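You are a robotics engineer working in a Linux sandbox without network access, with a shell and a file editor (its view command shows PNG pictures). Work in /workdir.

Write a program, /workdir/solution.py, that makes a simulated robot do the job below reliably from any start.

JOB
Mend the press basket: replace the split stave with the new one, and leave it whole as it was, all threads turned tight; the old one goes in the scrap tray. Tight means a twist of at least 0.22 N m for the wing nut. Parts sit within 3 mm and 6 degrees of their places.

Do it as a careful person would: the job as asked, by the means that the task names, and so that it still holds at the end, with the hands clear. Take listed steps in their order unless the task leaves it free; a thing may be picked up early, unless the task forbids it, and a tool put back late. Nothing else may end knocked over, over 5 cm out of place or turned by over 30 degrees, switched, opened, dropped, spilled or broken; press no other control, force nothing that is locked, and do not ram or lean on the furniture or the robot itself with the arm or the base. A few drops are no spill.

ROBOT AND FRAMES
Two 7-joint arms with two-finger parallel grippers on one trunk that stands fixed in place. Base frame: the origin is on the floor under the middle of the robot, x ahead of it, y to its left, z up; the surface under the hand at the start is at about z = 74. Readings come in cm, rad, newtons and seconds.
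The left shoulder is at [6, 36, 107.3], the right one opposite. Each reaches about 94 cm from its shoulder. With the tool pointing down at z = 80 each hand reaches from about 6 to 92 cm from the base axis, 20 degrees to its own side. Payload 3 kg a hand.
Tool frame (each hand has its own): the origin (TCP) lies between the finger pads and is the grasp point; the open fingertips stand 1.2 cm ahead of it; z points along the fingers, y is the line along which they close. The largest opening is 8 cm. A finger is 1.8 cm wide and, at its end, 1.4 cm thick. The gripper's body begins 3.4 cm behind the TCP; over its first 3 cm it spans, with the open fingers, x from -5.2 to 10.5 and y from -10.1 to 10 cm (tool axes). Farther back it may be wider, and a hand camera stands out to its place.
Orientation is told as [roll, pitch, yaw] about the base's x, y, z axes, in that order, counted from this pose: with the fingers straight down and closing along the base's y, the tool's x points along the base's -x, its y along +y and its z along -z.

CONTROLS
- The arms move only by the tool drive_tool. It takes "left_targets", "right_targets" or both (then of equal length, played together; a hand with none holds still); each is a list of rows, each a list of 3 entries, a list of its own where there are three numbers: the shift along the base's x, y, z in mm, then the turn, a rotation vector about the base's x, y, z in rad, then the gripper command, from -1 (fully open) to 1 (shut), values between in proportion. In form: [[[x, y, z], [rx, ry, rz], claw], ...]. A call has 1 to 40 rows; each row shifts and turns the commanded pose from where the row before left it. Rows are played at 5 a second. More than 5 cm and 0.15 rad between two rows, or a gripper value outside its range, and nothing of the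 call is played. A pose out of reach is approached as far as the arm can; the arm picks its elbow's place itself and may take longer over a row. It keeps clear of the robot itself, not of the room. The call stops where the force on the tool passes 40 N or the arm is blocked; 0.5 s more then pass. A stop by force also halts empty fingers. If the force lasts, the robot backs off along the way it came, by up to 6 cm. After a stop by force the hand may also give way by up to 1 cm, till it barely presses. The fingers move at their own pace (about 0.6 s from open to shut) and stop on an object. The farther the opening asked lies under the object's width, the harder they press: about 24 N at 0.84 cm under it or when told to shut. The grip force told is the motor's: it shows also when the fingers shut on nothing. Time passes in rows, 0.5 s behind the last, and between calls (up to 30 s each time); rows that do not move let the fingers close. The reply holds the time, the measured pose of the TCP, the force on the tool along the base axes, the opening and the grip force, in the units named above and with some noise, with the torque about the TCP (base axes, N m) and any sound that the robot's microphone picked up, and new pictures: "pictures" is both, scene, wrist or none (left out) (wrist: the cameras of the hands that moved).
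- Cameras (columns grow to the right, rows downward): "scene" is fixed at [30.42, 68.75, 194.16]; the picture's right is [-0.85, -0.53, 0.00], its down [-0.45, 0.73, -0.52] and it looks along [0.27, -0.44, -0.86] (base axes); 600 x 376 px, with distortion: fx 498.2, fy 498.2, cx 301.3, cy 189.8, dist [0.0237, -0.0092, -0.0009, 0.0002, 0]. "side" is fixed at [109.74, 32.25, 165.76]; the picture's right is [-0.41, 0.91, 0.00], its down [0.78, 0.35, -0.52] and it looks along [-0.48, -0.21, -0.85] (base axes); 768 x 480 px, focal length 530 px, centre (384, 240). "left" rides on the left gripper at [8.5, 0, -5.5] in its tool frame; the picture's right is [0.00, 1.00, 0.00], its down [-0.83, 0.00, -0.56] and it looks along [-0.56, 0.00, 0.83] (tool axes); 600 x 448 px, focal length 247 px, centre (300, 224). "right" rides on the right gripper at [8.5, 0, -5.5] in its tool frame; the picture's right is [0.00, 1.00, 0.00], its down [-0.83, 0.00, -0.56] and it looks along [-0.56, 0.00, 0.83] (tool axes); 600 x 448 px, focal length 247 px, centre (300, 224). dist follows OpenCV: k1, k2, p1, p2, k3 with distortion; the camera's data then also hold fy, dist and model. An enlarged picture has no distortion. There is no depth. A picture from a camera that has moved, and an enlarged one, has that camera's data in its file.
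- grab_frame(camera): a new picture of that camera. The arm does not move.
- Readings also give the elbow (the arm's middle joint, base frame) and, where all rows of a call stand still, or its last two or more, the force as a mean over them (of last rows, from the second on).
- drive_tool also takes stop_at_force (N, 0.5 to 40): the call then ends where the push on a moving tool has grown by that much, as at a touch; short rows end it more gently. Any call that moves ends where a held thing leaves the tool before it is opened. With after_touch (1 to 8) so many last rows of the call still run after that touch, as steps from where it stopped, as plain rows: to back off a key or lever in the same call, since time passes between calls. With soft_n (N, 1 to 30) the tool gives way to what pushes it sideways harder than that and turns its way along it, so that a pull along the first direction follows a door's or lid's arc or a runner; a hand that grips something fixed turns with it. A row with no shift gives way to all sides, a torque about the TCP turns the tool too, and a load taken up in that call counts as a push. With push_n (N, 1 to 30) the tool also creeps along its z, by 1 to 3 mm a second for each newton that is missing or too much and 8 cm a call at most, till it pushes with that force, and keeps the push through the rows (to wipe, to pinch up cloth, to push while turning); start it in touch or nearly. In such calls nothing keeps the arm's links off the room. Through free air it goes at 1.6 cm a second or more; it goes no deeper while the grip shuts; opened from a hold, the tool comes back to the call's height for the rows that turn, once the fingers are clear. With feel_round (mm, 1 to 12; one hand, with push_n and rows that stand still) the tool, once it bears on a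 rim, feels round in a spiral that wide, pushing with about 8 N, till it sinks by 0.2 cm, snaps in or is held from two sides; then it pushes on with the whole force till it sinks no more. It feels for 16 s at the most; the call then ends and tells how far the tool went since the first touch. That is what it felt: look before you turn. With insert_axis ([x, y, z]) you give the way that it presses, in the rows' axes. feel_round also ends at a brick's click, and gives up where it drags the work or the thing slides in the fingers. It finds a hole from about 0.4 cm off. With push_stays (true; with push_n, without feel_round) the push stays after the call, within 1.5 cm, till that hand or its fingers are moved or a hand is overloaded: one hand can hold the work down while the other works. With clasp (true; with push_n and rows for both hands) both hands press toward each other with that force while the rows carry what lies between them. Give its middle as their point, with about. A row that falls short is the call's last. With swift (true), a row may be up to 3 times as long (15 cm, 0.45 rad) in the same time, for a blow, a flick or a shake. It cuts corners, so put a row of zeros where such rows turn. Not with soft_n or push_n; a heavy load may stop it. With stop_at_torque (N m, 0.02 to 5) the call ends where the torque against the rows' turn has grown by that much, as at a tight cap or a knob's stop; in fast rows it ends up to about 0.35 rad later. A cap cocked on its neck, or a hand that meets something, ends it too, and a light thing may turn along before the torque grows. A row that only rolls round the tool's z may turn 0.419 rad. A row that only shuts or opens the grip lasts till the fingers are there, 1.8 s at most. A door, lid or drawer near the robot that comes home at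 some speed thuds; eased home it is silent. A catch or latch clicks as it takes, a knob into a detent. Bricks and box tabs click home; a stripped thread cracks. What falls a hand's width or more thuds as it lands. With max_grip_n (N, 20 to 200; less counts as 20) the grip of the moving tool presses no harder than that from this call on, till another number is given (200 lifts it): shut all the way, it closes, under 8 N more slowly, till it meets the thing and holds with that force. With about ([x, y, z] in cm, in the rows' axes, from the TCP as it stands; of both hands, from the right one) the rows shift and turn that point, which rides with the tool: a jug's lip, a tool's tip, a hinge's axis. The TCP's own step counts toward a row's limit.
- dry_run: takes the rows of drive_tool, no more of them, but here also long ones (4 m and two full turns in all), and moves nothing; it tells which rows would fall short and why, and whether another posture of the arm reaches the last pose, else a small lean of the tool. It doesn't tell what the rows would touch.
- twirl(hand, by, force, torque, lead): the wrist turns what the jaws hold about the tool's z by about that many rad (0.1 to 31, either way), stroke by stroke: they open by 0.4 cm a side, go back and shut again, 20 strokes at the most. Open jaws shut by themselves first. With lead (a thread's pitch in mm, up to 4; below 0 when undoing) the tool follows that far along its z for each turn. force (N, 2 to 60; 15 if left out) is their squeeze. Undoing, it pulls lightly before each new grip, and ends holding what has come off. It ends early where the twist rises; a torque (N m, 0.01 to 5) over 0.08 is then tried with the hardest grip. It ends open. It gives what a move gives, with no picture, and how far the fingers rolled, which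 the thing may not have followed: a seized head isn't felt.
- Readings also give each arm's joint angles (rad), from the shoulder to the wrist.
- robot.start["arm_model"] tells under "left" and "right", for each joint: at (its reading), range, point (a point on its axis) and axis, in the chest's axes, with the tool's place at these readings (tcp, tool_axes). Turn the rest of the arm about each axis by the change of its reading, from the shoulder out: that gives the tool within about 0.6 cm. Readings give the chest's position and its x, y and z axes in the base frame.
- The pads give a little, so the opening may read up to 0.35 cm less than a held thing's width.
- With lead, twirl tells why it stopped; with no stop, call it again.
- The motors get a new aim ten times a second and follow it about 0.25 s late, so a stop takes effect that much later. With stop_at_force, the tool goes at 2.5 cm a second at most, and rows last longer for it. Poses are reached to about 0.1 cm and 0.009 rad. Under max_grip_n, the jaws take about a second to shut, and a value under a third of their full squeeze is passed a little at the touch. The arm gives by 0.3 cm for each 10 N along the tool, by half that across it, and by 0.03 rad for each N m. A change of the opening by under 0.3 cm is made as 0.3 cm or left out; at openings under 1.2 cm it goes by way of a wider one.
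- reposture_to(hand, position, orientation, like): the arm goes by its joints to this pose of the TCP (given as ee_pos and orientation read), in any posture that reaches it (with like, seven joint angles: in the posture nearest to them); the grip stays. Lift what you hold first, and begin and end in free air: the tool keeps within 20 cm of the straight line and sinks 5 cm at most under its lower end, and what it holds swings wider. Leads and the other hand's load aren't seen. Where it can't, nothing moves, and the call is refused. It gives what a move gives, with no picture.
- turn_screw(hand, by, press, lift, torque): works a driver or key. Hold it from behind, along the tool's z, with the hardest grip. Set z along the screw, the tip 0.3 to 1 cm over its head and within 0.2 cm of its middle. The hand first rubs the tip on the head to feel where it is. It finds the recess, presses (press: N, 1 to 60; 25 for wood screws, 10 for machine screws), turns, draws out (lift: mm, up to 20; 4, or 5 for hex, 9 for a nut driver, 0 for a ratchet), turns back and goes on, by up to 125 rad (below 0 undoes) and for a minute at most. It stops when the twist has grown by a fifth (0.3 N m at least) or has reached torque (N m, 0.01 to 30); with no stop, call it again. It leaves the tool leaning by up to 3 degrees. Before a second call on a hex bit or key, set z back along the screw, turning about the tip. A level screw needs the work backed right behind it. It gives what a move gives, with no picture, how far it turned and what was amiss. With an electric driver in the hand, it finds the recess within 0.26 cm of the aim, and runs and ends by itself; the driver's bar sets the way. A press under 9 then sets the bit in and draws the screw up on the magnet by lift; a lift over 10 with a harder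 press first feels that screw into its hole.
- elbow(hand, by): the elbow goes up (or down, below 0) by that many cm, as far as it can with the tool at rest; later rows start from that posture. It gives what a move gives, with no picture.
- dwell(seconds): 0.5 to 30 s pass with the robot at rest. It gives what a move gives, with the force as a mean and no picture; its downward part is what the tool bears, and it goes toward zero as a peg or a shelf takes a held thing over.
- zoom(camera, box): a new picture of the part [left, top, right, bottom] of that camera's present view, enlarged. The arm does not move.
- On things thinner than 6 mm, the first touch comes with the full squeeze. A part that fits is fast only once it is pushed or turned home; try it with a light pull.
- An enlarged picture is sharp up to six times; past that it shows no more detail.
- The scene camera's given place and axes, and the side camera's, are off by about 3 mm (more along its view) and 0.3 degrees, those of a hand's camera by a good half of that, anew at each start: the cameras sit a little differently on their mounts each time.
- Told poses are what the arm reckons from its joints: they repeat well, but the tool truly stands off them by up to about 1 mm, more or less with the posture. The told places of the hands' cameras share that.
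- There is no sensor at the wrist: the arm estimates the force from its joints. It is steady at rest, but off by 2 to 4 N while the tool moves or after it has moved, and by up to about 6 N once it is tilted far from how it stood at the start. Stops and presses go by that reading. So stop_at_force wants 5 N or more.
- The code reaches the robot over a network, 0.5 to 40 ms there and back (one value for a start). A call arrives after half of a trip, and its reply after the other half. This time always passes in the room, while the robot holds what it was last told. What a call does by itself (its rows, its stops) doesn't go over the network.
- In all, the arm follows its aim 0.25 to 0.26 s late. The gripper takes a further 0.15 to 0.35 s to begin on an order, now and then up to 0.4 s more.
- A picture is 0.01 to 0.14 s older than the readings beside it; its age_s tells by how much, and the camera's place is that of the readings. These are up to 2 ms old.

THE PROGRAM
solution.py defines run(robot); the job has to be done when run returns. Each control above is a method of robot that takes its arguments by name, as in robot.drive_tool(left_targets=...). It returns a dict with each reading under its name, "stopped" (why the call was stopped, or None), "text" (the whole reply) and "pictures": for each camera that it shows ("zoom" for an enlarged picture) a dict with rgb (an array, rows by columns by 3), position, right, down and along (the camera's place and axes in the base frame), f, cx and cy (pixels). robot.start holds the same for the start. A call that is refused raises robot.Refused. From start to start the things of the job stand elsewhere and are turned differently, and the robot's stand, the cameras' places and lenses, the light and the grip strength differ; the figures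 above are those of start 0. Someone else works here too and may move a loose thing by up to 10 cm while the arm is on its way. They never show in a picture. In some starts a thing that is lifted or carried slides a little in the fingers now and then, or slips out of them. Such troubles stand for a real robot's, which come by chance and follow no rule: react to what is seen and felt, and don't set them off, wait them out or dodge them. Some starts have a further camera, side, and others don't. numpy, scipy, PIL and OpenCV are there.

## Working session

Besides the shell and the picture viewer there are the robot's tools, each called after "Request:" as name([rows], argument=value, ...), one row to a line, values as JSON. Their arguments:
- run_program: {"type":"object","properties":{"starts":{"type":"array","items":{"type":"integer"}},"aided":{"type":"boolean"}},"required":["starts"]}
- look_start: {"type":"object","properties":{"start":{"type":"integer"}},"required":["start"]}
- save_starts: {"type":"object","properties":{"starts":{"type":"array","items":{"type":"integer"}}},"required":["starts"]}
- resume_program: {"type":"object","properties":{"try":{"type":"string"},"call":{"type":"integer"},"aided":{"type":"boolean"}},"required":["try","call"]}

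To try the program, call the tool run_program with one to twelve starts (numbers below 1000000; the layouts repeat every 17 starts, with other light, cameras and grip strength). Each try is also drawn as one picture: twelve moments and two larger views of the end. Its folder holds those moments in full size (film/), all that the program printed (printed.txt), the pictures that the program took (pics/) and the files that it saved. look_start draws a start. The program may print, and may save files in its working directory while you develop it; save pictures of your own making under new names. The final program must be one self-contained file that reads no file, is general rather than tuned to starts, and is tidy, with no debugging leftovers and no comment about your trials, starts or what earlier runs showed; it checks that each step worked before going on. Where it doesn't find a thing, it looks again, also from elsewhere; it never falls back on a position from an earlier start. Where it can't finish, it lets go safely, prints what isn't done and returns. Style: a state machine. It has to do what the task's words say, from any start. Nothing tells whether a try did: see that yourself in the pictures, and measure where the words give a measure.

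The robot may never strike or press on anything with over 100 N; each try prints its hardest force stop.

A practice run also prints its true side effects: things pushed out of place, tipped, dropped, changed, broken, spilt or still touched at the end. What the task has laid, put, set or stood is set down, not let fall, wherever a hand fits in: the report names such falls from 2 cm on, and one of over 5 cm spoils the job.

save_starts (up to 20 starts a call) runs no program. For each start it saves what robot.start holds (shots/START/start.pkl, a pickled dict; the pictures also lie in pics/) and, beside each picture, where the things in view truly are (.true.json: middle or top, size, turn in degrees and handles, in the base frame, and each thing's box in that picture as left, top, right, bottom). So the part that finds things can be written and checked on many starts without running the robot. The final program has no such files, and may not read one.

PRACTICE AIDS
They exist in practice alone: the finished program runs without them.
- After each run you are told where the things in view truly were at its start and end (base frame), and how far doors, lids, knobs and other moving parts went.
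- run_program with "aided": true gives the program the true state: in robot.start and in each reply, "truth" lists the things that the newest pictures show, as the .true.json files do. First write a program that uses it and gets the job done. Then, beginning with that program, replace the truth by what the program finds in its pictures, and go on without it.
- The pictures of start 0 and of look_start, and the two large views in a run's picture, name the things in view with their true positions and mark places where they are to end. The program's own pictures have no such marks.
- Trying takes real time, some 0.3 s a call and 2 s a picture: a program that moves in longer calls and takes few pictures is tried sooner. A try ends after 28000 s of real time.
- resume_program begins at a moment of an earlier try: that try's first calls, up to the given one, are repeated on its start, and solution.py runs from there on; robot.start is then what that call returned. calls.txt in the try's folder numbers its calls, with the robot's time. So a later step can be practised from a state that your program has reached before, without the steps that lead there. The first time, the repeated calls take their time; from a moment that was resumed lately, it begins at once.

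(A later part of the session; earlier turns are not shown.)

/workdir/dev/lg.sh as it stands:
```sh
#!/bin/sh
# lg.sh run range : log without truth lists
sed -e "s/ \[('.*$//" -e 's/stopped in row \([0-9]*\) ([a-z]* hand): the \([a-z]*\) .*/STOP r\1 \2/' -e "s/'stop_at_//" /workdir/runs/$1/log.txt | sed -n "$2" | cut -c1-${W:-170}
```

Request:
run_program(starts=[100,101,102,103,104,105,106,107,108,109,110,111])

```text
start 100: the program ran to its end; ended at 876 s after 397 calls; force stops 0; side effects: none; picture: runs/016_start100/film.png
truly, at the start (base frame, cm): juice pan middle [55.3, 8.1, 80.4], turned -76.0 degrees; new stave middle [61.9, 33.2, 79.8], turned -58.0 degrees; stave middle [51.6, 3.7, 80.0], turned -40.0 degrees; stave middle [54.9, 2.4, 80.0], turned -4.0 degrees; stave middle [58.4, 3.3, 80.0], turned 32.0 degrees; stave middle [60.7, 6.0, 80.0], turned 68.0 degrees; stave middle [60.9, 9.6, 80.0], turned 104.0 degrees; stave middle [59.0, 12.6, 80.0], turned 140.0 degrees; stave middle [55.7, 13.9, 80.0], turned 176.0 degrees; stave middle [52.2, 13.0, 80.0], turned -148.0 degrees; stave middle [49.9, 10.3, 80.0], turned -112.0 degrees; top hoop middle [55.3, 8.1, 84.6], turned -76.0 degrees; wing nut middle [53.2, 16.5, 86.6], turned -76.0 degrees; wing nut middle [57.5, -0.2, 86.6], turned -76.0 degrees; split stave middle [49.7, 6.7, 80.0], turned -76.0 degrees; basket scrap top [81.9, -18.1, 74.4], turned -94.0 degrees
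truly, at the end (base frame, cm): juice pan middle [55.3, 8.2, 80.4], turned -75.0 degrees; new stave middle [49.7, 6.8, 80.0], turned -76.0 degrees; stave middle [51.6, 3.7, 80.0], turned -39.0 degrees; stave middle [55.0, 2.5, 80.0], turned -3.0 degrees; stave middle [58.5, 3.4, 80.0], turned 33.0 degrees; stave middle [60.7, 6.1, 80.0], turned 69.0 degrees; stave middle [60.9, 9.7, 80.0], turned 105.0 degrees; stave middle [59.0, 12.7, 80.0], turned 141.0 degrees; stave middle [55.7, 14.0, 80.0], turned 177.0 degrees; stave middle [52.2, 13.1, 80.0], turned -147.0 degrees; stave middle [49.9, 10.3, 80.0], turned -111.0 degrees; top hoop middle [55.4, 8.3, 84.6], turned -75.0 degrees; wing nut middle [53.1, 16.5, 86.6], turned -102.0 degrees; wing nut middle [57.5, -0.1, 86.6], turned -107.0 degrees; split stave middle [80.4, -19.5, 75.7], turned -166.0 degrees
perch_nut: the wing nut slipped out of the fingers

start 101: the program ran to its end; ended at 703 s after 315 calls; force stops 0; side effects: none; picture: runs/016_start101/film.png
truly, at the start (base frame, cm): juice pan middle [71.4, 4.9, 80.4], turned -79.0 degrees; new stave middle [60.0, 23.9, 79.8], turned -101.0 degrees; stave middle [67.4, 0.7, 80.0], turned -43.0 degrees; stave middle [70.7, -0.9, 80.0], turned -7.0 degrees; stave middle [74.2, -0.2, 80.0], turned 29.0 degrees; stave middle [76.7, 2.5, 80.0], turned 65.0 degrees; stave middle [77.1, 6.0, 80.0], turned 101.0 degrees; stave middle [75.4, 9.1, 80.0], turned 137.0 degrees; stave middle [72.1, 10.7, 80.0], turned 173.0 degrees; stave middle [68.6, 10.0, 80.0], turned -151.0 degrees; stave middle [66.1, 7.4, 80.0], turned -115.0 degrees; top hoop middle [71.4, 4.9, 84.6], turned -79.0 degrees; wing nut middle [69.8, 13.3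, 86.6], turned -79.0 degrees; wing nut middle [73.0, -3.5, 86.6], turned -79.0 degrees; split stave middle [65.7, 3.8, 80.0], turned -79.0 degrees; basket scrap top [65.2, -31.0, 74.4], turned -81.0 degrees
truly, at the end (base frame, cm): juice pan middle [71.3, 4.9, 80.4], turned -78.0 degrees; new stave middle [65.6, 3.7, 80.0], turned -79.0 degrees; stave middle [67.4, 0.7, 80.0], turned -42.0 degrees; stave middle [70.7, -0.8, 80.0], turned -6.0 degrees; stave middle [74.2, -0.1, 80.0], turned 30.0 degrees; stave middle [76.6, 2.5, 80.0], turned 66.0 degrees; stave middle [77.0, 6.1, 80.0], turned 102.0 degrees; stave middle [75.2, 9.2, 80.0], turned 138.0 degrees; stave middle [72.0, 10.7, 80.0], turned 174.0 degrees; stave middle [68.5, 10.0, 80.0], turned -150.0 degrees; stave middle [66.1, 7.3, 80.0], turned -114.0 degrees; top hoop middle [71.4, 5.0, 84.6], turned -79.0 degrees; wing nut middle [69.6, 13.4, 86.6], turned -111.0 degrees; wing nut middle [73.1, -3.5, 86.6], turned 74.0 degrees; split stave middle [65.0, -29.4, 75.7], turned 96.0 degrees; basket scrap top [65.2, -31.0, 74.4], turned -81.0 degrees

start 102: the program ran to its end; ended at 708 s after 323 calls; force stops 0; side effects: none; picture: runs/016_start102/film.png
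truly, at the start (base frame, cm): juice pan middle [69.5, 13.2, 80.4], turned -108.0 degrees; new stave middle [62.4, 36.3, 79.8], turned -88.0 degrees; stave middle [63.9, 11.5, 80.0], turned -72.0 degrees; stave middle [66.0, 8.6, 80.0], turned -36.0 degrees; stave middle [69.4, 7.4, 80.0], turned 0.0 degrees; stave middle [72.9, 8.5, 80.0], turned 36.0 degrees; stave middle [75.0, 11.4, 80.0], turned 72.0 degrees; stave middle [75.0, 15.0, 80.0], turned 108.0 degrees; stave middle [72.9, 17.9, 80.0], turned 144.0 degrees; stave middle [69.5, 19.0, 80.0], turned 180.0 degrees; stave middle [66.1, 17.9, 80.0], turned -144.0 degrees; top hoop middle [69.5, 13.2, 84.6], turned -108.0 degrees; wing nut middle [72.2, 21.4, 86.6], turned -108.0 degrees; wing nut middle [66.8, 5.1, 86.6], turned -108.0 degrees; split stave middle [64.0, 15.1, 80.0], turned -108.0 degrees; basket scrap top [68.7, -14.2, 74.4], turned -53.0 degrees
truly, at the end (base frame, cm): juice pan middle [69.5, 13.2, 80.4], turned -108.0 degrees; new stave middle [63.9, 14.9, 80.0], turned -108.0 degrees; stave middle [64.0, 11.4, 80.0], turned -72.0 degrees; stave middle [66.1, 8.5, 80.0], turned -36.0 degrees; stave middle [69.5, 7.4, 80.0], turned 0.0 degrees; stave middle [72.9, 8.6, 80.0], turned 36.0 degrees; stave middle [75.0, 11.5, 80.0], turned 72.0 degrees; stave middle [75.0, 15.1, 80.0], turned 108.0 degrees; stave middle [72.9, 17.9, 80.0], turned 144.0 degrees; stave middle [69.4, 19.0, 80.0], turned -180.0 degrees; stave middle [66.1, 17.9, 80.0], turned -144.0 degrees; top hoop middle [69.5, 13.2, 84.6], turned -108.0 degrees; wing nut middle [72.1, 21.4, 86.6], turned 39.0 degrees; wing nut middle [66.9, 5.0, 86.6], turned 37.0 degrees; split stave middle [67.7, -15.2, 75.7],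 turned -127.0 degrees; basket scrap top [68.7, -14.2, 74.4], turned -53.0 degrees

start 103: the program ran to its end; ended at 670 s after 310 calls; force stops 0; side effects: none; picture: runs/016_start103/film.png
truly, at the start (base frame, cm): juice pan middle [43.8, 2.7, 80.4], turned -64.0 degrees; new stave middle [53.0, 23.0, 79.8], turned -101.0 degrees; stave middle [41.0, -2.4, 80.0], turned -28.0 degrees; stave middle [44.6, -3.1, 80.0], turned 8.0 degrees; stave middle [47.8, -1.5, 80.0], turned 44.0 degrees; stave middle [49.5, 1.6, 80.0], turned 80.0 degrees; stave middle [49.0, 5.2, 80.0], turned 116.0 degrees; stave middle [46.5, 7.8, 80.0], turned 152.0 degrees; stave middle [43.0, 8.4, 80.0], turned -172.0 degrees; stave middle [39.8, 6.9, 80.0], turned -136.0 degrees; stave middle [38.1, 3.7, 80.0], turned -100.0 degrees; top hoop middle [43.8, 2.7, 84.6], turned -64.0 degrees; wing nut middle [40.1, 10.5, 86.6], turned -64.0 degrees; wing nut middle [47.5, -5.1, 86.6], turned -64.0 degrees; split stave middle [38.6, 0.2, 80.0], turned -64.0 degrees; basket scrap top [64.7, -25.3, 74.4], turned -91.0 degrees
truly, at the end (base frame, cm): juice pan middle [43.7, 2.6, 80.4], turned -65.0 degrees; new stave middle [38.5, 0.2, 80.0], turned -65.0 degrees; stave middle [40.9, -2.5, 80.0], turned -29.0 degrees; stave middle [44.4, -3.1, 80.0], turned 7.0 degrees; stave middle [47.7, -1.6, 80.0], turned 43.0 degrees; stave middle [49.4, 1.5, 80.0], turned 79.0 degrees; stave middle [49.0, 5.1, 80.0], turned 115.0 degrees; stave middle [46.5, 7.7, 80.0], turned 151.0 degrees; stave middle [43.0, 8.4, 80.0], turned -173.0 degrees; stave middle [38.0, 3.7, 80.0], turned -101.0 degrees; top hoop middle [43.7, 2.6, 84.6], turned -65.0 degrees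; wing nut middle [40.1, 10.4, 86.6], turned 87.0 degrees; wing nut middle [47.4, -5.2, 86.6], turned 83.0 degrees; split stave middle [64.8, -23.9, 75.7], turned 71.0 degrees; basket scrap top [64.7, -25.3, 74.4], turned -91.0 degrees

start 104: the program ran to its end; ended at 674 s after 318 calls; force stops 0; side effects: none; picture: runs/016_start104/film.png
truly, at the start (base frame, cm): juice pan middle [65.0, 11.4, 80.4], turned -48.0 degrees; new stave middle [48.9, 36.1, 79.8], turned -99.0 degrees; stave middle [63.9, 5.7, 80.0], turned -12.0 degrees; stave middle [67.4, 6.1, 80.0], turned 24.0 degrees; stave middle [70.1, 8.5, 80.0], turned 60.0 degrees; stave middle [70.8, 12.1, 80.0], turned 96.0 degrees; stave middle [69.3, 15.3, 80.0], turned 132.0 degrees; stave middle [66.2, 17.1, 80.0], turned 168.0 degrees; stave middle [62.6, 16.7, 80.0], turned -156.0 degrees; stave middle [60.0, 14.3, 80.0], turned -120.0 degrees; stave middle [59.3, 10.8, 80.0], turned -84.0 degrees; top hoop middle [65.0, 11.4, 84.6], turned -48.0 degrees; wing nut middle [59.2, 17.8, 86.6], turned -48.0 degrees; wing nut middle [70.8, 5.1, 86.6], turned -48.0 degrees; split stave middle [60.7, 7.5, 80.0], turned -48.0 degrees; basket scrap top [64.2, -16.3, 74.4], turned -86.0 degrees
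truly, at the end (base frame, cm): juice pan middle [64.9, 11.4, 80.4], turned -48.0 degrees; new stave middle [60.5, 7.5, 80.0], turned -48.0 degrees; stave middle [63.7, 5.7, 80.0], turned -12.0 degrees; stave middle [67.2, 6.1, 80.0], turned 24.0 degrees; stave middle [69.9, 8.5, 80.0], turned 60.0 degrees; stave middle [70.6, 12.0, 80.0], turned 96.0 degrees; stave middle [69.2, 15.3, 80.0], turned 132.0 degrees; stave middle [66.1, 17.1, 80.0], turned 168.0 degrees; stave middle [62.5, 16.7, 80.0], turned -156.0 degrees; stave middle [59.8, 14.3, 80.0], turned -120.0 degrees; stave middle [59.1, 10.8, 80.0], turned -84.0 degrees; top hoop middle [64.9, 11.3, 84.6], turned -47.0 degrees; wing nut middle [59.1, 17.8, 86.6], turned 103.0 degrees; wing nut middle [70.6, 5.0, 86.6], turned 103.0 degrees; split stave middle [64.3, -18.0, 75.7], turned -92.0 degrees; basket scrap top [64.2, -16.3, 74.4], turned -86.0 degrees

start 105: the program ran to its end; ended at 695 s after 310 calls; force stops 0; side effects: none; picture: runs/016_start105/film.png
truly, at the start (base frame, cm): juice pan middle [67.6, 12.5, 80.4], turned -94.0 degrees; new stave middle [66.6, 33.2, 79.8], turned -87.0 degrees; stave middle [62.7, 9.5, 80.0], turned -58.0 degrees; stave middle [65.4, 7.1, 80.0], turned -22.0 degrees; stave middle [69.0, 6.9, 80.0], turned 14.0 degrees; stave middle [72.0, 8.8, 80.0], turned 50.0 degrees; stave middle [73.4, 12.1, 80.0], turned 86.0 degrees; stave middle [72.5, 15.6, 80.0], turned 122.0 degrees; stave middle [69.8, 17.9, 80.0], turned 158.0 degrees; stave middle [66.2, 18.1, 80.0], turned -166.0 degrees; stave middle [63.2, 16.3, 80.0], turned -130.0 degrees; top hoop middle [67.6, 12.5, 84.6], turned -94.0 degrees; wing nut middle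 [68.3, 21.1, 86.6], turned -94.0 degrees; wing nut middle [67.0, 3.9, 86.6], turned -94.0 degrees; split stave middle [61.8, 13.0, 80.0], turned -94.0 degrees; basket scrap top [76.3, -13.1, 74.4], turned -100.0 degrees
truly, at the end (base frame, cm): juice pan middle [67.6, 12.6, 80.4], turned -94.0 degrees; new stave middle [61.8, 12.9, 80.0], turned -94.0 degrees; stave middle [62.7, 9.5, 80.0], turned -58.0 degrees; stave middle [65.5, 7.2, 80.0], turned -22.0 degrees; stave middle [72.1, 8.9, 80.0], turned 50.0 degrees; stave middle [73.4, 12.2, 80.0], turned 86.0 degrees; stave middle [72.5, 15.7, 80.0], turned 122.0 degrees; stave middle [69.8, 18.0, 80.0], turned 158.0 degrees; stave middle [66.2, 18.2, 80.0], turned -166.0 degrees; stave middle [63.2, 16.3, 80.0], turned -130.0 degrees; top hoop middle [67.7, 12.6, 84.6], turned -94.0 degrees; wing nut middle [68.2, 21.2, 86.6], turned 57.0 degrees; wing nut middle [67.0, 4.0, 86.6], turned 61.0 degrees; split stave middle [74.8, -12.4, 75.7], turned 164.0 degrees; basket scrap top [76.3, -13.1, 74.4], turned -100.0 degrees

start 106: the program ran to its end; ended at 3108 s after 1671 calls; force stops 0; side effects: none; picture: runs/016_start106/film.png
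truly, at the start (base frame, cm): juice pan middle [78.7, 18.0, 80.4], turned -76.0 degrees; new stave middle [82.4, 39.5, 79.8], turned -87.0 degrees; stave middle [74.9, 13.6, 80.0], turned -40.0 degrees; stave middle [78.2, 12.2, 80.0], turned -4.0 degrees; stave middle [81.7, 13.0, 80.0], turned 32.0 degrees; stave middle [84.1, 15.8, 80.0], turned 68.0 degrees; stave middle [84.3, 19.4, 80.0], turned 104.0 degrees; stave middle [82.4, 22.4, 80.0], turned 140.0 degrees; stave middle [79.1, 23.8, 80.0], turned 176.0 degrees; stave middle [75.6, 22.9, 80.0], turned -148.0 degrees; stave middle [73.3, 20.2, 80.0], turned -112.0 degrees; top hoop middle [78.7, 18.0, 84.6], turned -76.0 degrees; wing nut middle [76.7, 26.3, 86.6], turned -76.0 degrees; wing nut middle [80.7, 9.6, 86.6], turned -76.0 degrees; split stave middle [73.1, 16.6, 80.0], turned -76.0 degrees; basket scrap top [78.8, -11.0, 74.4], turned -57.0 degrees
truly, at the end (base frame, cm): 
unscrew: the left arm fell short of its pose
recover: the left arm fell short of its pose
unscrew: the left arm was stopped in row 4 (left hand): the held thing left the tool; the commanded pose is now the measured one
unscrew: the left arm was stopped in row 4 (left hand): the held thing left the tool; the commanded pose is now the measured one
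park_nut: the wing nut slipped out of the fingers
park_nut: the wing nut slipped out of the fingers
perch_nut: the wing nut could not be taken the right way
perch_nut: the wing nut could not be taken the right way
perch_nut: the wing nut could not be taken the right way
perch_nut: the wing nut slipped out of the fingers
perch_nut: the wing nut slipped out of the fingers
perch_nut: the wing nut could not be taken the right way
perch_nut: the wing nut slipped out of the fingers
perch_nut: the wing nut could not be taken the right way
perch_nut: the wing nut slipped out of the fingers
perch_nut: the wing nut could not be taken the right way
perch_nut: the wing nut slipped out of the fingers
perch_nut: the wing nut could not be taken the right way
Not done: not both wing nuts are tight

start 107: the program ran to its end; ended at 682 s after 310 calls; force stops 0; side effects: none; picture: runs/016_start107/film.png
truly, at the start (base frame, cm): juice pan middle [72.2, 3.3, 80.4], turned -121.0 degrees; new stave middle [52.3, 20.8, 79.8], turned -88.0 degrees; stave middle [66.4, 2.8, 80.0], turned -85.0 degrees; stave middle [67.8, -0.5, 80.0], turned -49.0 degrees; stave middle [70.9, -2.3, 80.0], turned -13.0 degrees; stave middle [74.4, -2.0, 80.0], turned 23.0 degrees; stave middle [77.2, 0.3, 80.0], turned 59.0 degrees; stave middle [78.0, 3.8, 80.0], turned 95.0 degrees; stave middle [76.6, 7.1, 80.0], turned 131.0 degrees; stave middle [73.5, 9.0, 80.0], turned 167.0 degrees; stave middle [69.9, 8.7, 80.0], turned -157.0 degrees; top hoop middle [72.2, 3.3, 84.6], turned -121.0 degrees; wing nut middle [76.6, 10.7, 86.6], turned -121.0 degrees; wing nut middle [67.8, -4.1, 86.6], turned -121.0 degrees; split stave middle [67.2, 6.3, 80.0], turned -121.0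 degrees; basket scrap top [67.5, -25.9, 74.4], turned -105.0 degrees
truly, at the end (base frame, cm): juice pan middle [72.3, 3.3, 80.4], turned -122.0 degrees; new stave middle [67.4, 6.4, 80.0], turned -122.0 degrees; stave middle [66.5, 2.9, 80.0], turned -86.0 degrees; stave middle [67.8, -0.4, 80.0], turned -50.0 degrees; stave middle [70.9, -2.3, 80.0], turned -14.0 degrees; stave middle [74.5, -2.0, 80.0], turned 22.0 degrees; stave middle [77.2, 0.3, 80.0], turned 58.0 degrees; stave middle [78.0, 3.8, 80.0], turned 94.0 degrees; stave middle [76.7, 7.1, 80.0], turned 130.0 degrees; stave middle [73.6, 8.9, 80.0], turned 166.0 degrees; stave middle [70.1, 8.7, 80.0], turned -158.0 degrees; top hoop middle [72.3, 3.3, 84.6], turned -122.0 degrees; wing nut middle [76.8, 10.6, 86.6], turned -148.0 degrees; wing nut middle [67.7, -4.0, 86.6], turned 27.0 degrees; split stave middle [67.5, -25.8, 75.7], turned -120.0 degrees; basket scrap top [67.5, -25.9, 74.4], turned -105.0 degrees

start 108: the program ran to its end; ended at 723 s after 321 calls; force stops 0; side effects: none; picture: runs/016_start108/film.png
truly, at the start (base frame, cm): juice pan middle [74.3, -4.2, 80.4], turned -119.0 degrees; new stave middle [73.8, 20.8, 79.8], turned -50.0 degrees; stave middle [68.6, -4.9, 80.0], turned -83.0 degrees; stave middle [70.1, -8.1, 80.0], turned -47.0 degrees; stave middle [73.2, -9.9, 80.0], turned -11.0 degrees; stave middle [76.8, -9.4, 80.0], turned 25.0 degrees; stave middle [79.4, -7.0, 80.0], turned 61.0 degrees; stave middle [80.1, -3.4, 80.0], turned 97.0 degrees; stave middle [78.6, -0.2, 80.0], turned 133.0 degrees; stave middle [75.4, 1.5, 80.0], turned 169.0 degrees; stave middle [71.9, 1.1, 80.0], turned -155.0 degrees; top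 hoop middle [74.3, -4.2, 84.6], turned -119.0 degrees; wing nut middle [78.5, 3.4, 86.6], turned -119.0 degrees; wing nut middle [70.2, -11.7, 86.6], turned -119.0 degrees; split stave middle [69.3, -1.4, 80.0], turned -119.0 degrees; basket scrap top [79.6, -34.4, 74.4], turned -117.0 degrees
truly, at the end (base frame, cm): juice pan middle [74.4, -4.0, 80.4], turned -118.0 degrees; new stave middle [69.3, -1.4, 80.0], turned -119.0 degrees; stave middle [68.6, -4.9, 80.0], turned -82.0 degrees; stave middle [70.2, -8.1, 80.0], turned -46.0 degrees; stave middle [73.4, -9.8, 80.0], turned -10.0 degrees; stave middle [76.9, -9.3, 80.0], turned 26.0 degrees; stave middle [79.5, -6.8, 80.0], turned 62.0 degrees; stave middle [80.1, -3.2, 80.0], turned 98.0 degrees; stave middle [78.6, 0.0, 80.0], turned 134.0 degrees; stave middle [75.4, 1.7, 80.0], turned 170.0 degrees; stave middle [71.9, 1.2, 80.0], turned -154.0 degrees; top hoop middle [74.4, -4.0, 84.6], turned -118.0 degrees; wing nut middle [78.4, 3.5, 86.6], turned 33.0 degrees; wing nut middle [70.3, -11.6, 86.6], turned 29.0 degrees; split stave middle [77.7, -35.3, 75.7], turned 171.0 degrees; basket scrap top [79.6, -34.4, 74.4], turned -117.0 degrees

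start 109: the program ran to its end; ended at 730 s after 340 calls; force stops 0; side effects: none; picture: runs/016_start109/film.png
truly, at the start (base frame, cm): juice pan middle [62.0, 10.2, 80.4], turned -95.0 degrees; new stave middle [45.6, 29.3, 79.8], turned -81.0 degrees; stave middle [57.0, 7.2, 80.0], turned -59.0 degrees; stave middle [59.7, 4.8, 80.0], turned -23.0 degrees; stave middle [63.3, 4.5, 80.0], turned 13.0 degrees; stave middle [66.3, 6.3, 80.0], turned 49.0 degrees; stave middle [67.8, 9.6, 80.0], turned 85.0 degrees; stave middle [67.0, 13.1, 80.0], turned 121.0 degrees; stave middle [64.3, 15.5, 80.0], turned 157.0 degrees; stave middle [60.7, 15.8, 80.0], turned -167.0 degrees; stave middle [57.6, 14.0, 80.0], turned -131.0 degrees; top hoop middle [62.0, 10.2, 84.6], turned -95.0 degrees; wing nut middle [62.8, 18.7, 86.6], turned -95.0 degrees; wing nut middle [61.2, 1.6, 86.6], turned -95.0 degrees; split stave middle [56.2, 10.7, 80.0], turned -95.0 degrees; basket scrap top [60.6, -19.7, 74.4], turned -94.0 degrees
truly, at the end (base frame, cm): juice pan middle [62.0, 10.2, 80.4], turned -95.0 degrees; new stave middle [56.3, 10.8, 80.0], turned -95.0 degrees; stave middle [57.0, 7.2, 80.0], turned -59.0 degrees; stave middle [59.7, 4.9, 80.0], turned -23.0 degrees; stave middle [63.3, 4.5, 80.0], turned 13.0 degrees; stave middle [66.4, 6.4, 80.0], turned 49.0 degrees; stave middle [67.8, 9.7, 80.0], turned 85.0 degrees; stave middle [67.0, 13.2, 80.0], turned 121.0 degrees; stave middle [64.3, 15.5, 80.0], turned 157.0 degrees; stave middle [60.7, 15.8, 80.0], turned -167.0 degrees; stave middle [57.7, 14.0, 80.0], turned -131.0 degrees; top hoop middle [62.1, 10.2, 84.6], turned -95.0 degrees; wing nut middle [62.8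, 18.8, 86.6], turned 60.0 degrees; wing nut middle [61.2, 1.6, 86.6], turned -120.0 degrees; split stave middle [60.7, -19.7, 75.7], turned -8.0 degrees; basket scrap top [60.6, -19.7, 74.4], turned -94.0 degrees
park_nut: the wing nut slipped out of the fingers

start 110: the program ran to its end; ended at 685 s after 313 calls; force stops 0; side effects: none; picture: runs/016_start110/film.png
truly, at the start (base frame, cm): juice pan middle [70.9, 18.2, 80.4], turned -79.0 degrees; new stave middle [62.7, 37.9, 79.8], turned -61.0 degrees; stave middle [67.0, 13.9, 80.0], turned -43.0 degrees; stave middle [70.2, 12.4, 80.0], turned -7.0 degrees; stave middle [73.8, 13.1, 80.0], turned 29.0 degrees; stave middle [76.2, 15.7, 80.0], turned 65.0 degrees; stave middle [76.6, 19.3, 80.0], turned 101.0 degrees; stave middle [74.9, 22.4, 80.0], turned 137.0 degrees; stave middle [71.6, 23.9, 80.0], turned 173.0 degrees; stave middle [68.1, 23.2, 80.0], turned -151.0 degrees; stave middle [65.7, 20.6, 80.0], turned -115.0 degrees; top hoop middle [70.9, 18.2, 84.6], turned -79.0 degrees; wing nut middle [69.3, 26.6, 86.6], turned -79.0 degrees; wing nut middle [72.6, 9.7, 86.6], turned -79.0 degrees; split stave middle [65.2, 17.1, 80.0], turned -79.0 degrees; basket scrap top [75.9, -16.8, 74.4], turned -100.0 degrees
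truly, at the end (base frame, cm): juice pan middle [71.0, 18.2, 80.4], turned -79.0 degrees; new stave middle [65.4, 17.0, 80.0], turned -79.0 degrees; stave middle [67.1, 13.9, 80.0], turned -43.0 degrees; stave middle [70.3, 12.4, 80.0], turned -7.0 degrees; stave middle [73.8, 13.1, 80.0], turned 29.0 degrees; stave middle [76.3, 15.8, 80.0], turned 65.0 degrees; stave middle [76.7, 19.3, 80.0], turned 101.0 degrees; stave middle [74.9, 22.5, 80.0], turned 137.0 degrees; stave middle [71.7, 24.0, 80.0], turned 173.0 degrees; stave middle [68.2, 23.2, 80.0], turned -151.0 degrees; stave middle [65.7, 20.6, 80.0], turned -115.0 degrees; top hoop middle [71.1, 18.2, 84.6], turned -79.0 degrees; wing nut middle [69.3, 26.6, 86.6], turned -109.0 degrees; wing nut middle [72.7, 9.8, 86.6], turned 72.0 degrees; split stave middle [76.5, -15.2, 75.7], turned 60.0 degrees; basket scrap top [75.9, -16.8, 74.4], turned -100.0 degrees

start 111: the program ran to its end; ended at 702 s after 320 calls; force stops 0; side effects: none; picture: runs/016_start111/film.png
truly, at the start (base frame, cm): juice pan middle [65.9, 4.9, 80.4], turned -83.0 degrees; new stave middle [64.2, 22.8, 79.8], turned -113.0 degrees; stave middle [61.6, 0.9, 80.0], turned -47.0 degrees; stave middle [64.8, -0.8, 80.0], turned -11.0 degrees; stave middle [68.3, -0.4, 80.0], turned 25.0 degrees; stave middle [71.0, 2.0, 80.0], turned 61.0 degrees; stave middle [71.7, 5.5, 80.0], turned 97.0 degrees; stave middle [70.2, 8.8, 80.0], turned 133.0 degrees; stave middle [67.0, 10.6, 80.0], turned 169.0 degrees; stave middle [63.5, 10.1, 80.0], turned -155.0 degrees; stave middle [60.8, 7.7, 80.0], turned -119.0 degrees; top hoop middle [65.9, 4.9, 84.6], turned -83.0 degrees; wing nut middle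 [64.9, 13.4, 86.6], turned -83.0 degrees; wing nut middle [66.9, -3.7, 86.6], turned -83.0 degrees; split stave middle [60.1, 4.2, 80.0], turned -83.0 degrees; basket scrap top [66.4, -27.4, 74.4], turned -71.0 degrees
truly, at the end (base frame, cm): juice pan middle [65.9, 4.9, 80.4], turned -83.0 degrees; new stave middle [60.2, 4.2, 80.0], turned -83.0 degrees; stave middle [61.7, 0.9, 80.0], turned -47.0 degrees; stave middle [64.8, -0.8, 80.0], turned -11.0 degrees; stave middle [68.4, -0.4, 80.0], turned 25.0 degrees; stave middle [71.0, 2.1, 80.0], turned 61.0 degrees; stave middle [71.7, 5.6, 80.0], turned 97.0 degrees; stave middle [70.2, 8.8, 80.0], turned 133.0 degrees; stave middle [67.0, 10.6, 80.0], turned 169.0 degrees; stave middle [63.5, 10.1, 80.0], turned -155.0 degrees; stave middle [60.9, 7.7, 80.0], turned -119.0 degrees; top hoop middle [66.0, 4.9, 84.6], turned -83.0 degrees; wing nut middle [64.9, 13.4, 86.6], turned -112.0 degrees; wing nut middle [67.0, -3.7, 86.6], turned -116.0 degrees; split stave middle [67.0, -28.8, 75.7], turned -42.0 degrees; basket scrap top [66.4, -27.4, 74.4], turned -71.0 degrees
```

```bash
cd /workdir; grep -n "^!!" runs/016_start106/log.txt | head -12; n=$(grep -n "^!!" runs/016_start106/log.txt | head -1 | cut -d: -f1); W=230 dev/lg.sh 016_start106 "$((n-34)),$((n+32))p" | grep -v "fit_shape\|best_fit"
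```

```text
82:!! nut_comes_off the left arm fell short of its pose
83:!! unscrew the left arm fell short of its pose
86:!! recover the left arm fell short of its pose
100:!! unscrew the left arm was stopped in row 4 (left hand): the held thing left the tool; the commanded pose is now the measured one
114:!! unscrew the left arm was stopped in row 4 (left hand): the held thing left the tool; the commanded pose is now the measured one
136:!! park the wing nut slipped out of the fingers
137:!! park_nut the wing nut slipped out of the fingers
275:!! park the wing nut slipped out of the fingers
276:!! park_nut the wing nut slipped out of the fingers
899:!! perch_nut the wing nut could not be taken the right way
1243:!! perch_nut the wing nut could not be taken the right way
1587:!! perch_nut the wing nut could not be taken the right way
#32 l t 63.9 [76.74, 26.38, 87.29] [-0.005, 0.002, -2.497] F [0.6, -0.3, 1.7] T 0.05 w 4.13 q [-0.2, 0.8, 0.4, -2.1]   
#33 l t 66.3 [76.65, 26.31, 87.35] [-0.005, -0.004, 0.651] F [-6.1, -0.1, 3.4] T -0.09 w 4.13 q [0.2, 0.7, -0.1, 0.7]   
#34 l t 71.3 [76.72, 26.38, 87.37] [-0.003, 0.002, -2.496] F [-1.2, 0.7, 0.4] T -0.03 w 4.1 q [-0.2, 0.8, 0.4, -2.1]   
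#35 l t 73.7 [76.64, 26.3, 87.41] [-0.004, 0.0, 0.653] F [-6.3, 0.1, 3.1] T -0.19 w 4.13 q [0.2, 0.7, -0.1, 0.7]   
#36 l t 78.7 [76.73, 26.36, 87.4] [-0.005, 0.0, -2.497] F [-0.5, -0.6, 2.3] T -0.01 w 4.13 q [-0.2, 0.8, 0.4, -2.2]   
#37 l t 81.1 [76.64, 26.32, 87.44] [-0.005, -0.002, 0.651] F [-6.0, -0.5, 4.0] T 0.06 w 4.13 q [0.2, 0.7, -0.1, 0.7]   
#38 l t 86.1 [76.69, 26.36, 87.46] [-0.005, 0.002, -2.498] F [-1.5, -0.4, 2.1] T 0.02 w 4.13 q [-0.2, 0.8, 0.4, -2.2]   
#39 l t 88.5 [76.66, 26.34, 87.53] [-0.007, 0.002, 0.646] F [-2.4, -0.7, 3.0] T 0.0 w 4.13 q [0.2, 0.7, -0.1, 0.7]   
#40 l t 93.1 [76.7, 26.39, 87.53] [-0.003, -0.003, -2.496] F [-0.7, -0.3, 2.0] T -0.01 w 4.13 q [-0.2, 0.8, 0.4, -2.2]   
#41 l t 95.4 [76.65, 26.34, 87.58] [-0.005, -0.002, 0.647] F [-1.9, -0.8, 4.1] T -0.06 w 4.13 q [0.2, 0.7, -0.1, 0.7]   
#42 l t 100.1 [76.7, 26.39, 87.55] [-0.005, -0.002, -2.498] F [-0.9, -1.0, 1.2] T 0.06 w 4.1 q [-0.2, 0.8, 0.4, -2.2]   
#43 l t 102.4 [76.66, 26.33, 87.6] [-0.007, -0.003, 0.651] F [-1.7, -3.7, 1.3] T 0.02 w 4.1 q [0.2, 0.7, -0.1, 0.7]   
#44 l t 107.0 [76.69, 26.35, 87.61] [-0.003, 0.002, -2.497] F [0.5, -1.2, 0.7] T -0.12 w 4.1 q [-0.2, 0.8, 0.4, -2.2]   
#45 l t 109.4 [76.69, 26.37, 87.68] [-0.005, 0.0, 0.648] F [-1.5, -0.2, 1.4] T -0.1 w 4.1 q [0.2, 0.7, -0.1, 0.7]   
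#46 l t 114.0 [76.71, 26.38, 87.73] [-0.005, 0.0, -2.494] F [-1.4, 0.5, 1.6] T -0.03 w 4.13 q [-0.2, 0.8, 0.4, -2.2]   
#47 l t 116.3 [76.65, 26.33, 87.79] [-0.005, -0.002, 0.654] F [-6.1, -0.1, 2.0] T 0.03 w 4.13 q [0.2, 0.7, -0.1, 0.7]   
#48 l t 117.3 [76.65, 26.34, 87.79] [-0.005, -0.002, 0.647] F [-1.2, -0.7, -3.0] T 0.03 w 4.13 q [0.2, 0.7, -0.1, 0.7]   
#49 l t 118.0 [76.65, 26.34, 87.79] [-0.005, -0.004, 0.646] F [-2.5, -0.3, 1.2] T 0.02 w 4.13 q [0.2, 0.7, -0.1, 0.7]   
      -> nut_comes_off False  0.0s
#50 l t 122.9 [76.69, 26.37, 87.81] [-0.002, -0.002, -2.496] F [-1.3, -1.0, -0.1] T -0.02 w 4.13 q [-0.2, 0.8, 0.4, -2.2]   
#51 l t 125.2 [76.66, 26.34, 87.85] [-0.002, -0.002, 0.649] F [-2.0, 0.7, 4.0] T 0.0 w 4.13 q [0.2, 0.7, -0.1, 0.7]   
#52 l t 126.1 [76.66, 26.34, 87.85] [-0.002, -0.001, 0.646] F [-0.6, 0.6, -0.7] T 0.01 w 4.13 q [0.2, 0.7, -0.1, 0.7]   
#53 l t 126.9 [76.66, 26.34, 87.85] [0.0, -0.001, 0.646] F [-2.2, 1.0, 3.5] T 0.01 w 4.13 q [0.2, 0.7, -0.1, 0.7]   
      -> nut_comes_off False  0.0s
#54 l t 131.3 [76.71, 26.4, 87.87] [-0.003, 0.0, -2.498] F [-0.9, 1.2, 0.0] T -0.15 w 4.13 q [-0.2, 0.8, 0.4, -2.2]   
#55 l t 133.7 [76.67, 26.36, 87.91] [-0.003, -0.003, 0.646] F [-2.7, 0.0, 3.7] T -0.13 w 4.13 q [0.2, 0.7, -0.1, 0.7]   
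#56 l t 134.6 [76.66, 26.35, 87.99] [-0.004, -0.002, 0.642] F [-1.6, -0.1, 1.1] T -0.14 w 4.13 q [0.2, 0.7, -0.1, 0.7]   
#57 l t 135.3 [76.67, 26.34, 87.89] [-0.004, -0.004, 0.642] F [-2.0, -0.1, 2.1] T -0.04 w 4.13 q [0.2, 0.7, -0.1, 0.7]   
      -> nut_comes_off False  0.0s
#58 l t 139.8 [76.68, 26.38, 87.87] [-0.002, 0.0, -2.494] F [-0.3, 0.6, 0.9] T 0.04 w 4.1 q [-0.2, 0.8, 0.4, -2.2]   
#59 l t 142.1 [76.71, 26.4, 87.89] [-0.009, -0.002, 0.647] F [-1.3, -0.3, 0.8] T -0.09 w 4.1 q [0.2, 0.7, -0.1, 0.7]   
#60 l t 143.0 [76.72, 26.43, 88.12] [-0.008, -0.002, 0.646] F [-1.0, -0.1, 0.2] T -0.05 w 4.1 q [0.2, 0.7, -0.1, 0.7]   
#61 l t 145.2 [76.7, 26.47, 89.67] [-0.004, 0.0, 0.647] F [-1.2, 2.3, 4.0] T -0.03 w 0.0 q [0.2, 0.7, -0.1, 0.7] {force': 8} STOP r6 force
#62 l t 145.9 [76.7, 26.46, 89.64] [0.0, -0.009, 0.647] F [-13.0, 6.1, 33.4] T -0.02 w 0.0 q [0.2, 0.7, -0.1, 0.7]   
!! nut_comes_off the left arm fell short of its pose
!! unscrew the left arm fell short of its pose
== recover
#63 l t 147.2 [76.67, 26.28, 89.68] [-0.002, 0.0, 0.648] F [-3.1, 1.8, 2.5] T 0.06 w 0.0 q [0.2, 0.7, -0.1, 0.7]   
!! recover the left arm fell short of its pose
== recover
#64 l t 148.3 [76.71, 26.28, 91.44] [0.0, -0.001, 0.645] F [-0.3, 0.1, 1.3] T -0.08 w 0.0 q [0.2, 0.7, -0.1, 0.7]   
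== unscrew
#65 l t 152.5 [76.75, 26.28, 90.98] [0.0, -0.002, -1.574] F [-1.3, 0.2, 2.5] T -0.08 w 0.0 q [-0.1, 0.7, 0.3, -1.3]   
#66 look sight f 292 []
#67 look sight_nut f 753 []
#68 l t 155.7 [76.68, 26.31, 90.91] [0.0, 0.004, -2.515] F [-2.0, 1.2, 2.0] T 0.02 w 5.72 q [-0.2, 0.7, 0.4, -2.2]   
#69 l t 157.6 [76.69, 26.27, 87.89] [0.0, 0.003, -2.512] F [-0.4, -0.2, 0.3] T 0.13 w 5.72 q [-0.2, 0.8, 0.4, -2.2] {force': 9}  
#70 l t 159.6 [76.68, 26.34, 87.86] [0.0, -0.003, -2.512] F [-4.1, 0.7, 0.9] T -0.01 w 4.1 q [-0.2, 0.8, 0.4, -2.2]   
#71 l t 160.7 [76.71, 26.25, 87.89] [0.002, 0.0, -1.328] F [-1.1, -1.1, 1.5] T -0.1 w 1.62 q [-0.0, 0.7, 0.2, -1.1]  STOP r4 held
!! unscrew the left arm was STOP r4 held
== recover
#72 l t 162.7 [76.71, 26.26, 91.56] [0.002, 0.0, -1.33] F [-0.8, 0.8, 1.5] T -0.2 w 3.21 q [-0.0, 0.7, 0.2, -1.1]   
== unscrew
#73 l t 165.2 [76.72, 26.31, 91.81] [-0.002, -0.002, -2.513] F [-0.4, 0.2, -0.3] T 0.03 w 3.21 q [-0.2, 0.7, 0.4, -2.2]   
#74 look sight f 247 []
#75 look sight_nut f 757 []
#76 l t 167.1 [76.77, 26.17, 91.76] [-0.002, -0.002, -2.529] F [-0.3, 0.4, -0.4] T -0.03 w 5.7 q [-0.2, 0.7, 0.4, -2.2]   
#77 l t 169.2 [76.76, 26.21, 87.87] [-0.002, -0.002, -2.529] F [-1.1, -0.7, 0.4] T 0.2 w 5.7 q [-0.2, 0.8, 0.4, -2.2] {force': 9}  
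#78 l t 170.6 [76.71, 26.36, 87.86] [0.0, 0.002, -2.525] F [-2.8, 2.6, 1.5] T 0.02 w 4.1 q [-0.2, 0.8, 0.4, -2.2]   
#79 l t 171.8 [76.74, 26.24, 87.92] [0.0, 0.005, -1.344] F [-0.8, 1.7, 0.7] T -0.02 w 1.62 q [-0.0, 0.7, 0.2, -1.1]  STOP r4 held
!! unscrew the left arm was STOP r4 held
```

View /workdir/runs/016_start106/film.png

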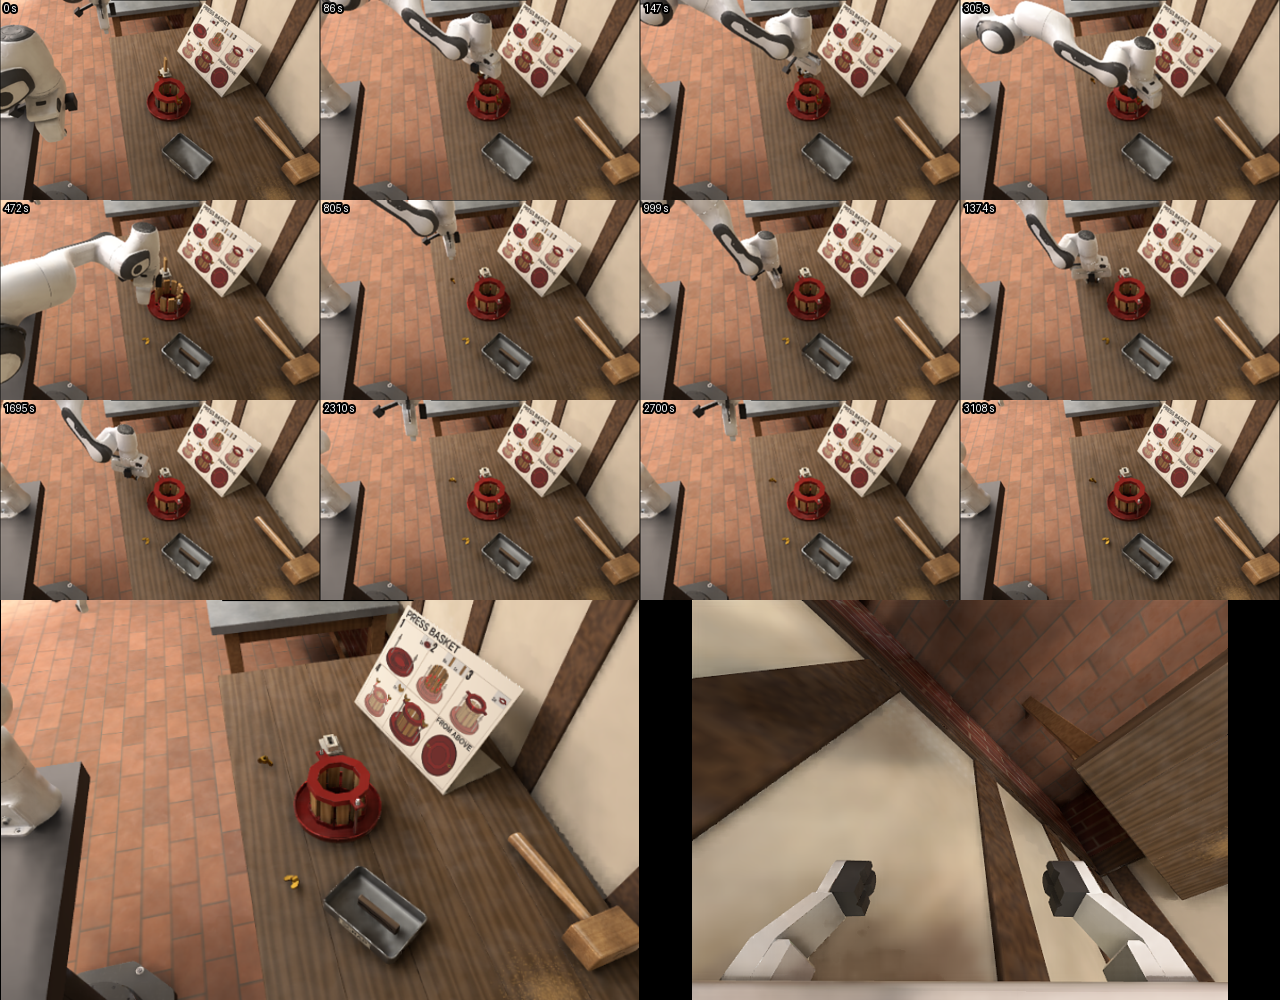

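```bash
cd /workdir && W=200 dev/lg.sh 016_start106 "114,142p" | grep -v "fit_shape"; echo ....; n=$(grep -n "== perch_nut" runs/016_start106/log.txt | head -1 | cut -d: -f1); W=200 dev/lg.sh 016_start106 "$n,900p" | grep "choose_\|fit_any\|lower\|check_hold True\|check_hold False\|^==\|^!!\|still_there" | grep -v "look" | head -70
```

```text
!! unscrew the left arm was STOP r4 held
== recover
#80 l t 173.7 [76.74, 26.23, 91.5] [0.0, 0.005, -1.346] F [-0.2, -0.8, -0.4] T -0.03 w 3.21 q [-0.0, 0.7, 0.2, -1.1]   
== unscrew
#81 l t 176.2 [76.8, 26.36, 91.82] [0.002, 0.006, -2.532] F [0.6, 0.9, 0.8] T -0.08 w 3.21 q [-0.2, 0.7, 0.4, -2.2]   
#82 look sight f 247 []
#83 look sight_nut f 759 []
      best_fit measure_on_basket [76.79, 26.26, 86.19] yaw -54.2 tilt 0.0 sup 0.98 n 201  0.2s
#84 l t 178.0 [76.79, 26.28, 91.77] [0.0, -0.007, -2.515] F [-0.1, 0.9, 0.5] T -0.01 w 5.7 q [-0.2, 0.7, 0.4, -2.2]   
#85 l t 180.2 [76.76, 26.24, 87.85] [0.0, -0.007, -2.515] F [-0.6, -1.5, 0.8] T 0.12 w 5.7 q [-0.2, 0.8, 0.4, -2.2] {force': 9}  
#86 l t 182.0 [76.7, 26.32, 87.87] [-0.004, -0.007, -2.511] F [-0.8, 1.6, 0.4] T 0.0 w 4.1 q [-0.2, 0.8, 0.4, -2.2]   
#87 l t 184.3 [76.73, 26.35, 87.86] [0.0, -0.009, 0.647] F [0.7, 2.4, 1.4] T -0.05 w 4.1 q [0.3, 0.7, -0.2, 0.7]   
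#88 l t 185.3 [76.72, 26.34, 87.98] [0.0, -0.009, 0.647] F [1.1, 2.6, 0.4] T -0.09 w 4.1 q [0.3, 0.7, -0.2, 0.7]   
#89 l t 187.0 [76.75, 26.21, 89.41] [-0.002, -0.007, 0.646] F [0.3, -0.4, 0.3] T -0.25 w 4.1 q [0.3, 0.7, -0.2, 0.7] {force': 8}  
      -> nut_comes_off True  0.0s
== park_nut
== park
      -> free_spot [64.0, 37.0, 74.01] yaw 0.0 tilt 0.0  0.0s
      -> choose_place [64.0, 37.0, 74.01] yaw 120.0 tilt 0.0  0.1s
#90 l t 188.8 [68.05, 35.05, 90.46] [-0.007, -0.007, 0.569] F [0.6, -0.3, 0.6] T 0.0 w 0.0 q [0.2, 0.4, -0.2, 0.5]  STOP r6 held
!! park the wing nut slipped out of the fingers
!! park_nut the wing nut slipped out of the fingers
== recover
#91 l t 189.8 [68.04, 35.05, 91.52] [-0.005, -0.005, 0.569] F [1.0, 0.1, 0.5] T -0.21 w 0.0 q [0.2, 0.4, -0.2, 0.5]   
== park_nut
== pick_up wing nut
== search_loose wing nut
....
== perch_nut
== pick_up wing nut
== search_loose wing nut
== inspect wing nut
      fit_any_way inspect [64.05, 37.02, 76.52] yaw 114.4 tilt 179.4 sup 0.85 n 494  1.3s
      -> choose_grip [left; grip([-0.0, 0.01, 1.09] yaw -75.7 tilt 0.0 w4.2 usual False)]  0.1s
      -> check_hold True ([0.03, -0.11, -1.15], [1.911, -2.479, -0.008]) 0.1s
== park
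      -> choose_place [63.98, 36.99, 76.41] yaw 114.4 tilt 179.4  0.1s
      -> check_hold True ([0.02, -0.08, -1.15], [1.912, -2.477, -0.011]) 0.1s
      -> lower 0.03  0.0s
== pick_up wing nut
== search_loose wing nut
== inspect wing nut
      fit_any_way inspect [64.09, 37.08, 76.54] yaw -65.4 tilt 179.7 sup 0.88 n 494  1.2s
      -> choose_grip [left; grip([-0.0, 0.0, 1.1] yaw -75.7 tilt 0.0 w4.2 usual False)]  0.1s
      -> check_hold True ([-0.03, -0.07, -1.17], [-1.905, 2.497, -0.003]) 0.1s
== park
      -> choose_place [63.99, 37.0, 76.41] yaw 114.6 tilt 179.7  0.1s
      -> check_hold True ([-0.03, -0.09, -1.14], [1.908, -2.495, 0.002]) 0.1s
      -> lower 0.0  0.0s
== pick_up wing nut
== search_loose wing nut
== inspect wing nut
      fit_any_way inspect [64.02, 37.07, 76.42] yaw 114.9 tilt 179.7 sup 0.86 n 494  1.2s
      -> choose_grip [left; grip([0.0, 0.0, 1.09] yaw -75.7 tilt 0.0 w4.2 usual False)]  0.1s
      -> check_hold True ([0.06, -0.09, -1.27], [-1.92, 2.474, 0.005]) 0.1s
== park
      -> choose_place [64.0, 36.99, 76.42] yaw 114.9 tilt 179.7  0.1s
      -> check_hold True ([0.07, -0.06, -1.26], [-1.924, 2.472, 0.007]) 0.1s
      -> lower 0.06  0.0s
== pick_up wing nut
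== search_loose wing nut
== inspect wing nut
      fit_any_way inspect [64.0, 36.99, 76.5] yaw -64.9 tilt 179.5 sup 0.81 n 494  1.3s
      -> choose_grip [left; grip([-0.01, 0.0, 1.08] yaw -75.7 tilt 0.0 w4.2 usual False)]  0.1s
      -> check_hold True ([-0.01, -0.09, -1.21], [1.925, -2.478, 0.003]) 0.1s
== park
      -> choose_place [63.99, 37.01, 76.43] yaw 115.1 tilt 179.5  0.1s
      -> check_hold True ([0.03, -0.12, -1.2], [1.926, -2.478, 0.003]) 0.0s
      -> lower -0.0  0.0s
== pick_up wing nut
== search_loose wing nut
== inspect wing nut
      fit_any_way inspect [64.06, 37.0, 76.48] yaw 114.9 tilt 179.7 sup 0.87 n 495  1.2s
      -> choose_grip [left; grip([-0.0, 0.0, 1.1] yaw -75.7 tilt 0.0 w4.2 usual False)]  0.1s
      -> check_hold True ([-0.03, -0.09, -1.26], [-1.925, 2.481, -0.001]) 0.1s
== park
      -> choose_place [63.99, 37.0, 76.41] yaw 114.9 tilt 179.7  0.1s
      -> check_hold True ([-0.05, -0.09, -1.28], [-1.925, 2.48, -0.002]) 0.1s
      -> lower 0.04  0.0s
!! perch_nut the wing nut could not be taken the right way
== recover
```

```bash
cd /workdir && grep -n "def settle" -A32 dev/fake.py | cut -c1-220; grep -n "def drop" -A22 dev/fake.py | cut -c1-220; wc -l dev/fake.py; W=200 dev/lg.sh 016_start106 "142,175p" | grep "fit_any\|choose_grip"
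```

```text
82:    def settle(s,o,how=None):
83-        P=o.pose; L=s.B.inverse()*P; sh={s.hoop:HOOP,**{n:NUT for n in s.nuts}}.get(o,STAVE)
84-        if how is None:
85-            if o.rod is not None: return
86-            if o in s.nuts:
87-                for i in(0,1):
88-                    if length((L.p-on_rod(i,0).p)[:2])<.15 and abs(L.p[2]-NUT_PERCH)<.2:
89-                        o.rod=i; th=(NUT_PERCH-NUT_SEAT)/THREAD_PITCH*2*PI; o.th=th+wrap(L.yaw-th); s.place_nut(o); return
90-            if o is s.hoop and length(L.p[:2])<.3 and L.p[2]>9: o.pose=s.B*upright(HOOP_SEAT*Z,round(L.yaw/PI)*PI); return
91-            if sh is STAVE:
92-                for fr in (s.B*SLOTS[s.k],s.holder.pose):
93-                    if length((fr.inverse()*P).p[:2])<.3 and P.tilt<.2: o.pose=fr; return
94-                    if length((fr.inverse()*P*END_OVER_END).p[:2])<.3 and P.tilt>3: o.pose=fr; return
95-            fall=P(o.pts)[:,2].min()-74
96-            if fall>.7: print('LET FALL',o.name,round(fall,1))
97-        c=P(o.pts).mean(0)
98-        if how=='hug':
99-            a=bearing(c-s.B.p); o.pose=upright(s.B.p+(11.3 if sh is STAVE else 11.9)*flat(a),a+(PI/2 if sh is STAVE else 0))*sh.resting(PI/2*Y if sh is STAVE else PI/2*X); return
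100-        if how=='tray':
101-            o.pose=s.tray.pose*upright((0,4.7,.4),0)*sh.resting(PI/2*Y); return
102-        if how is not None:
103-            rot={'up':0*X,'x':PI/2*X,'y':PI/2*Y,'down':PI*X,'z':2*PI/3*X}[how]
104-            for _ in range(200):
105-                o.pose=upright(at_height(c+rng.normal(0,2+_*.1,3),74),rng.uniform(0,7))*sh.resting(rot)
106-                if s.depth(o.pose(o.pts),s.table)>-.1 and o.pose.p[0]>s.near+6 and all(s.depth(o.pose(o.pts),q)<-.3 for q in s.obs if q not in(o,s.table)) and length((o.pose.p-s.B.p)[:2])>11.5: break
107-            return
108-        up=P.R[2]; 
109-        if sh is HOOP: k=2
110-        elif sh is NUT: k=2 if abs(up[2])>.8 else 1
111-        else: k=2 if abs(up[2])>.99 else int(abs(up[1])>abs(up[0]))
112-        a=P.R[:,k]*np.sign(up[k]); ax=np.cross(a,Z); R=turn(unit(ax)*math.asin(min(1,length(ax))))@P.R
113-        if sh is STAVE and k!=2:
114-            lo=P(o.pts); c=lo[lo[:,2]<lo[:,2].min()+.3].mean(0)+(4.7*unit(at_height(P.R[:,2],0))*np.sign(up[2]) if abs(up[2])>.1 else 0)
223 dev/fake.py
```

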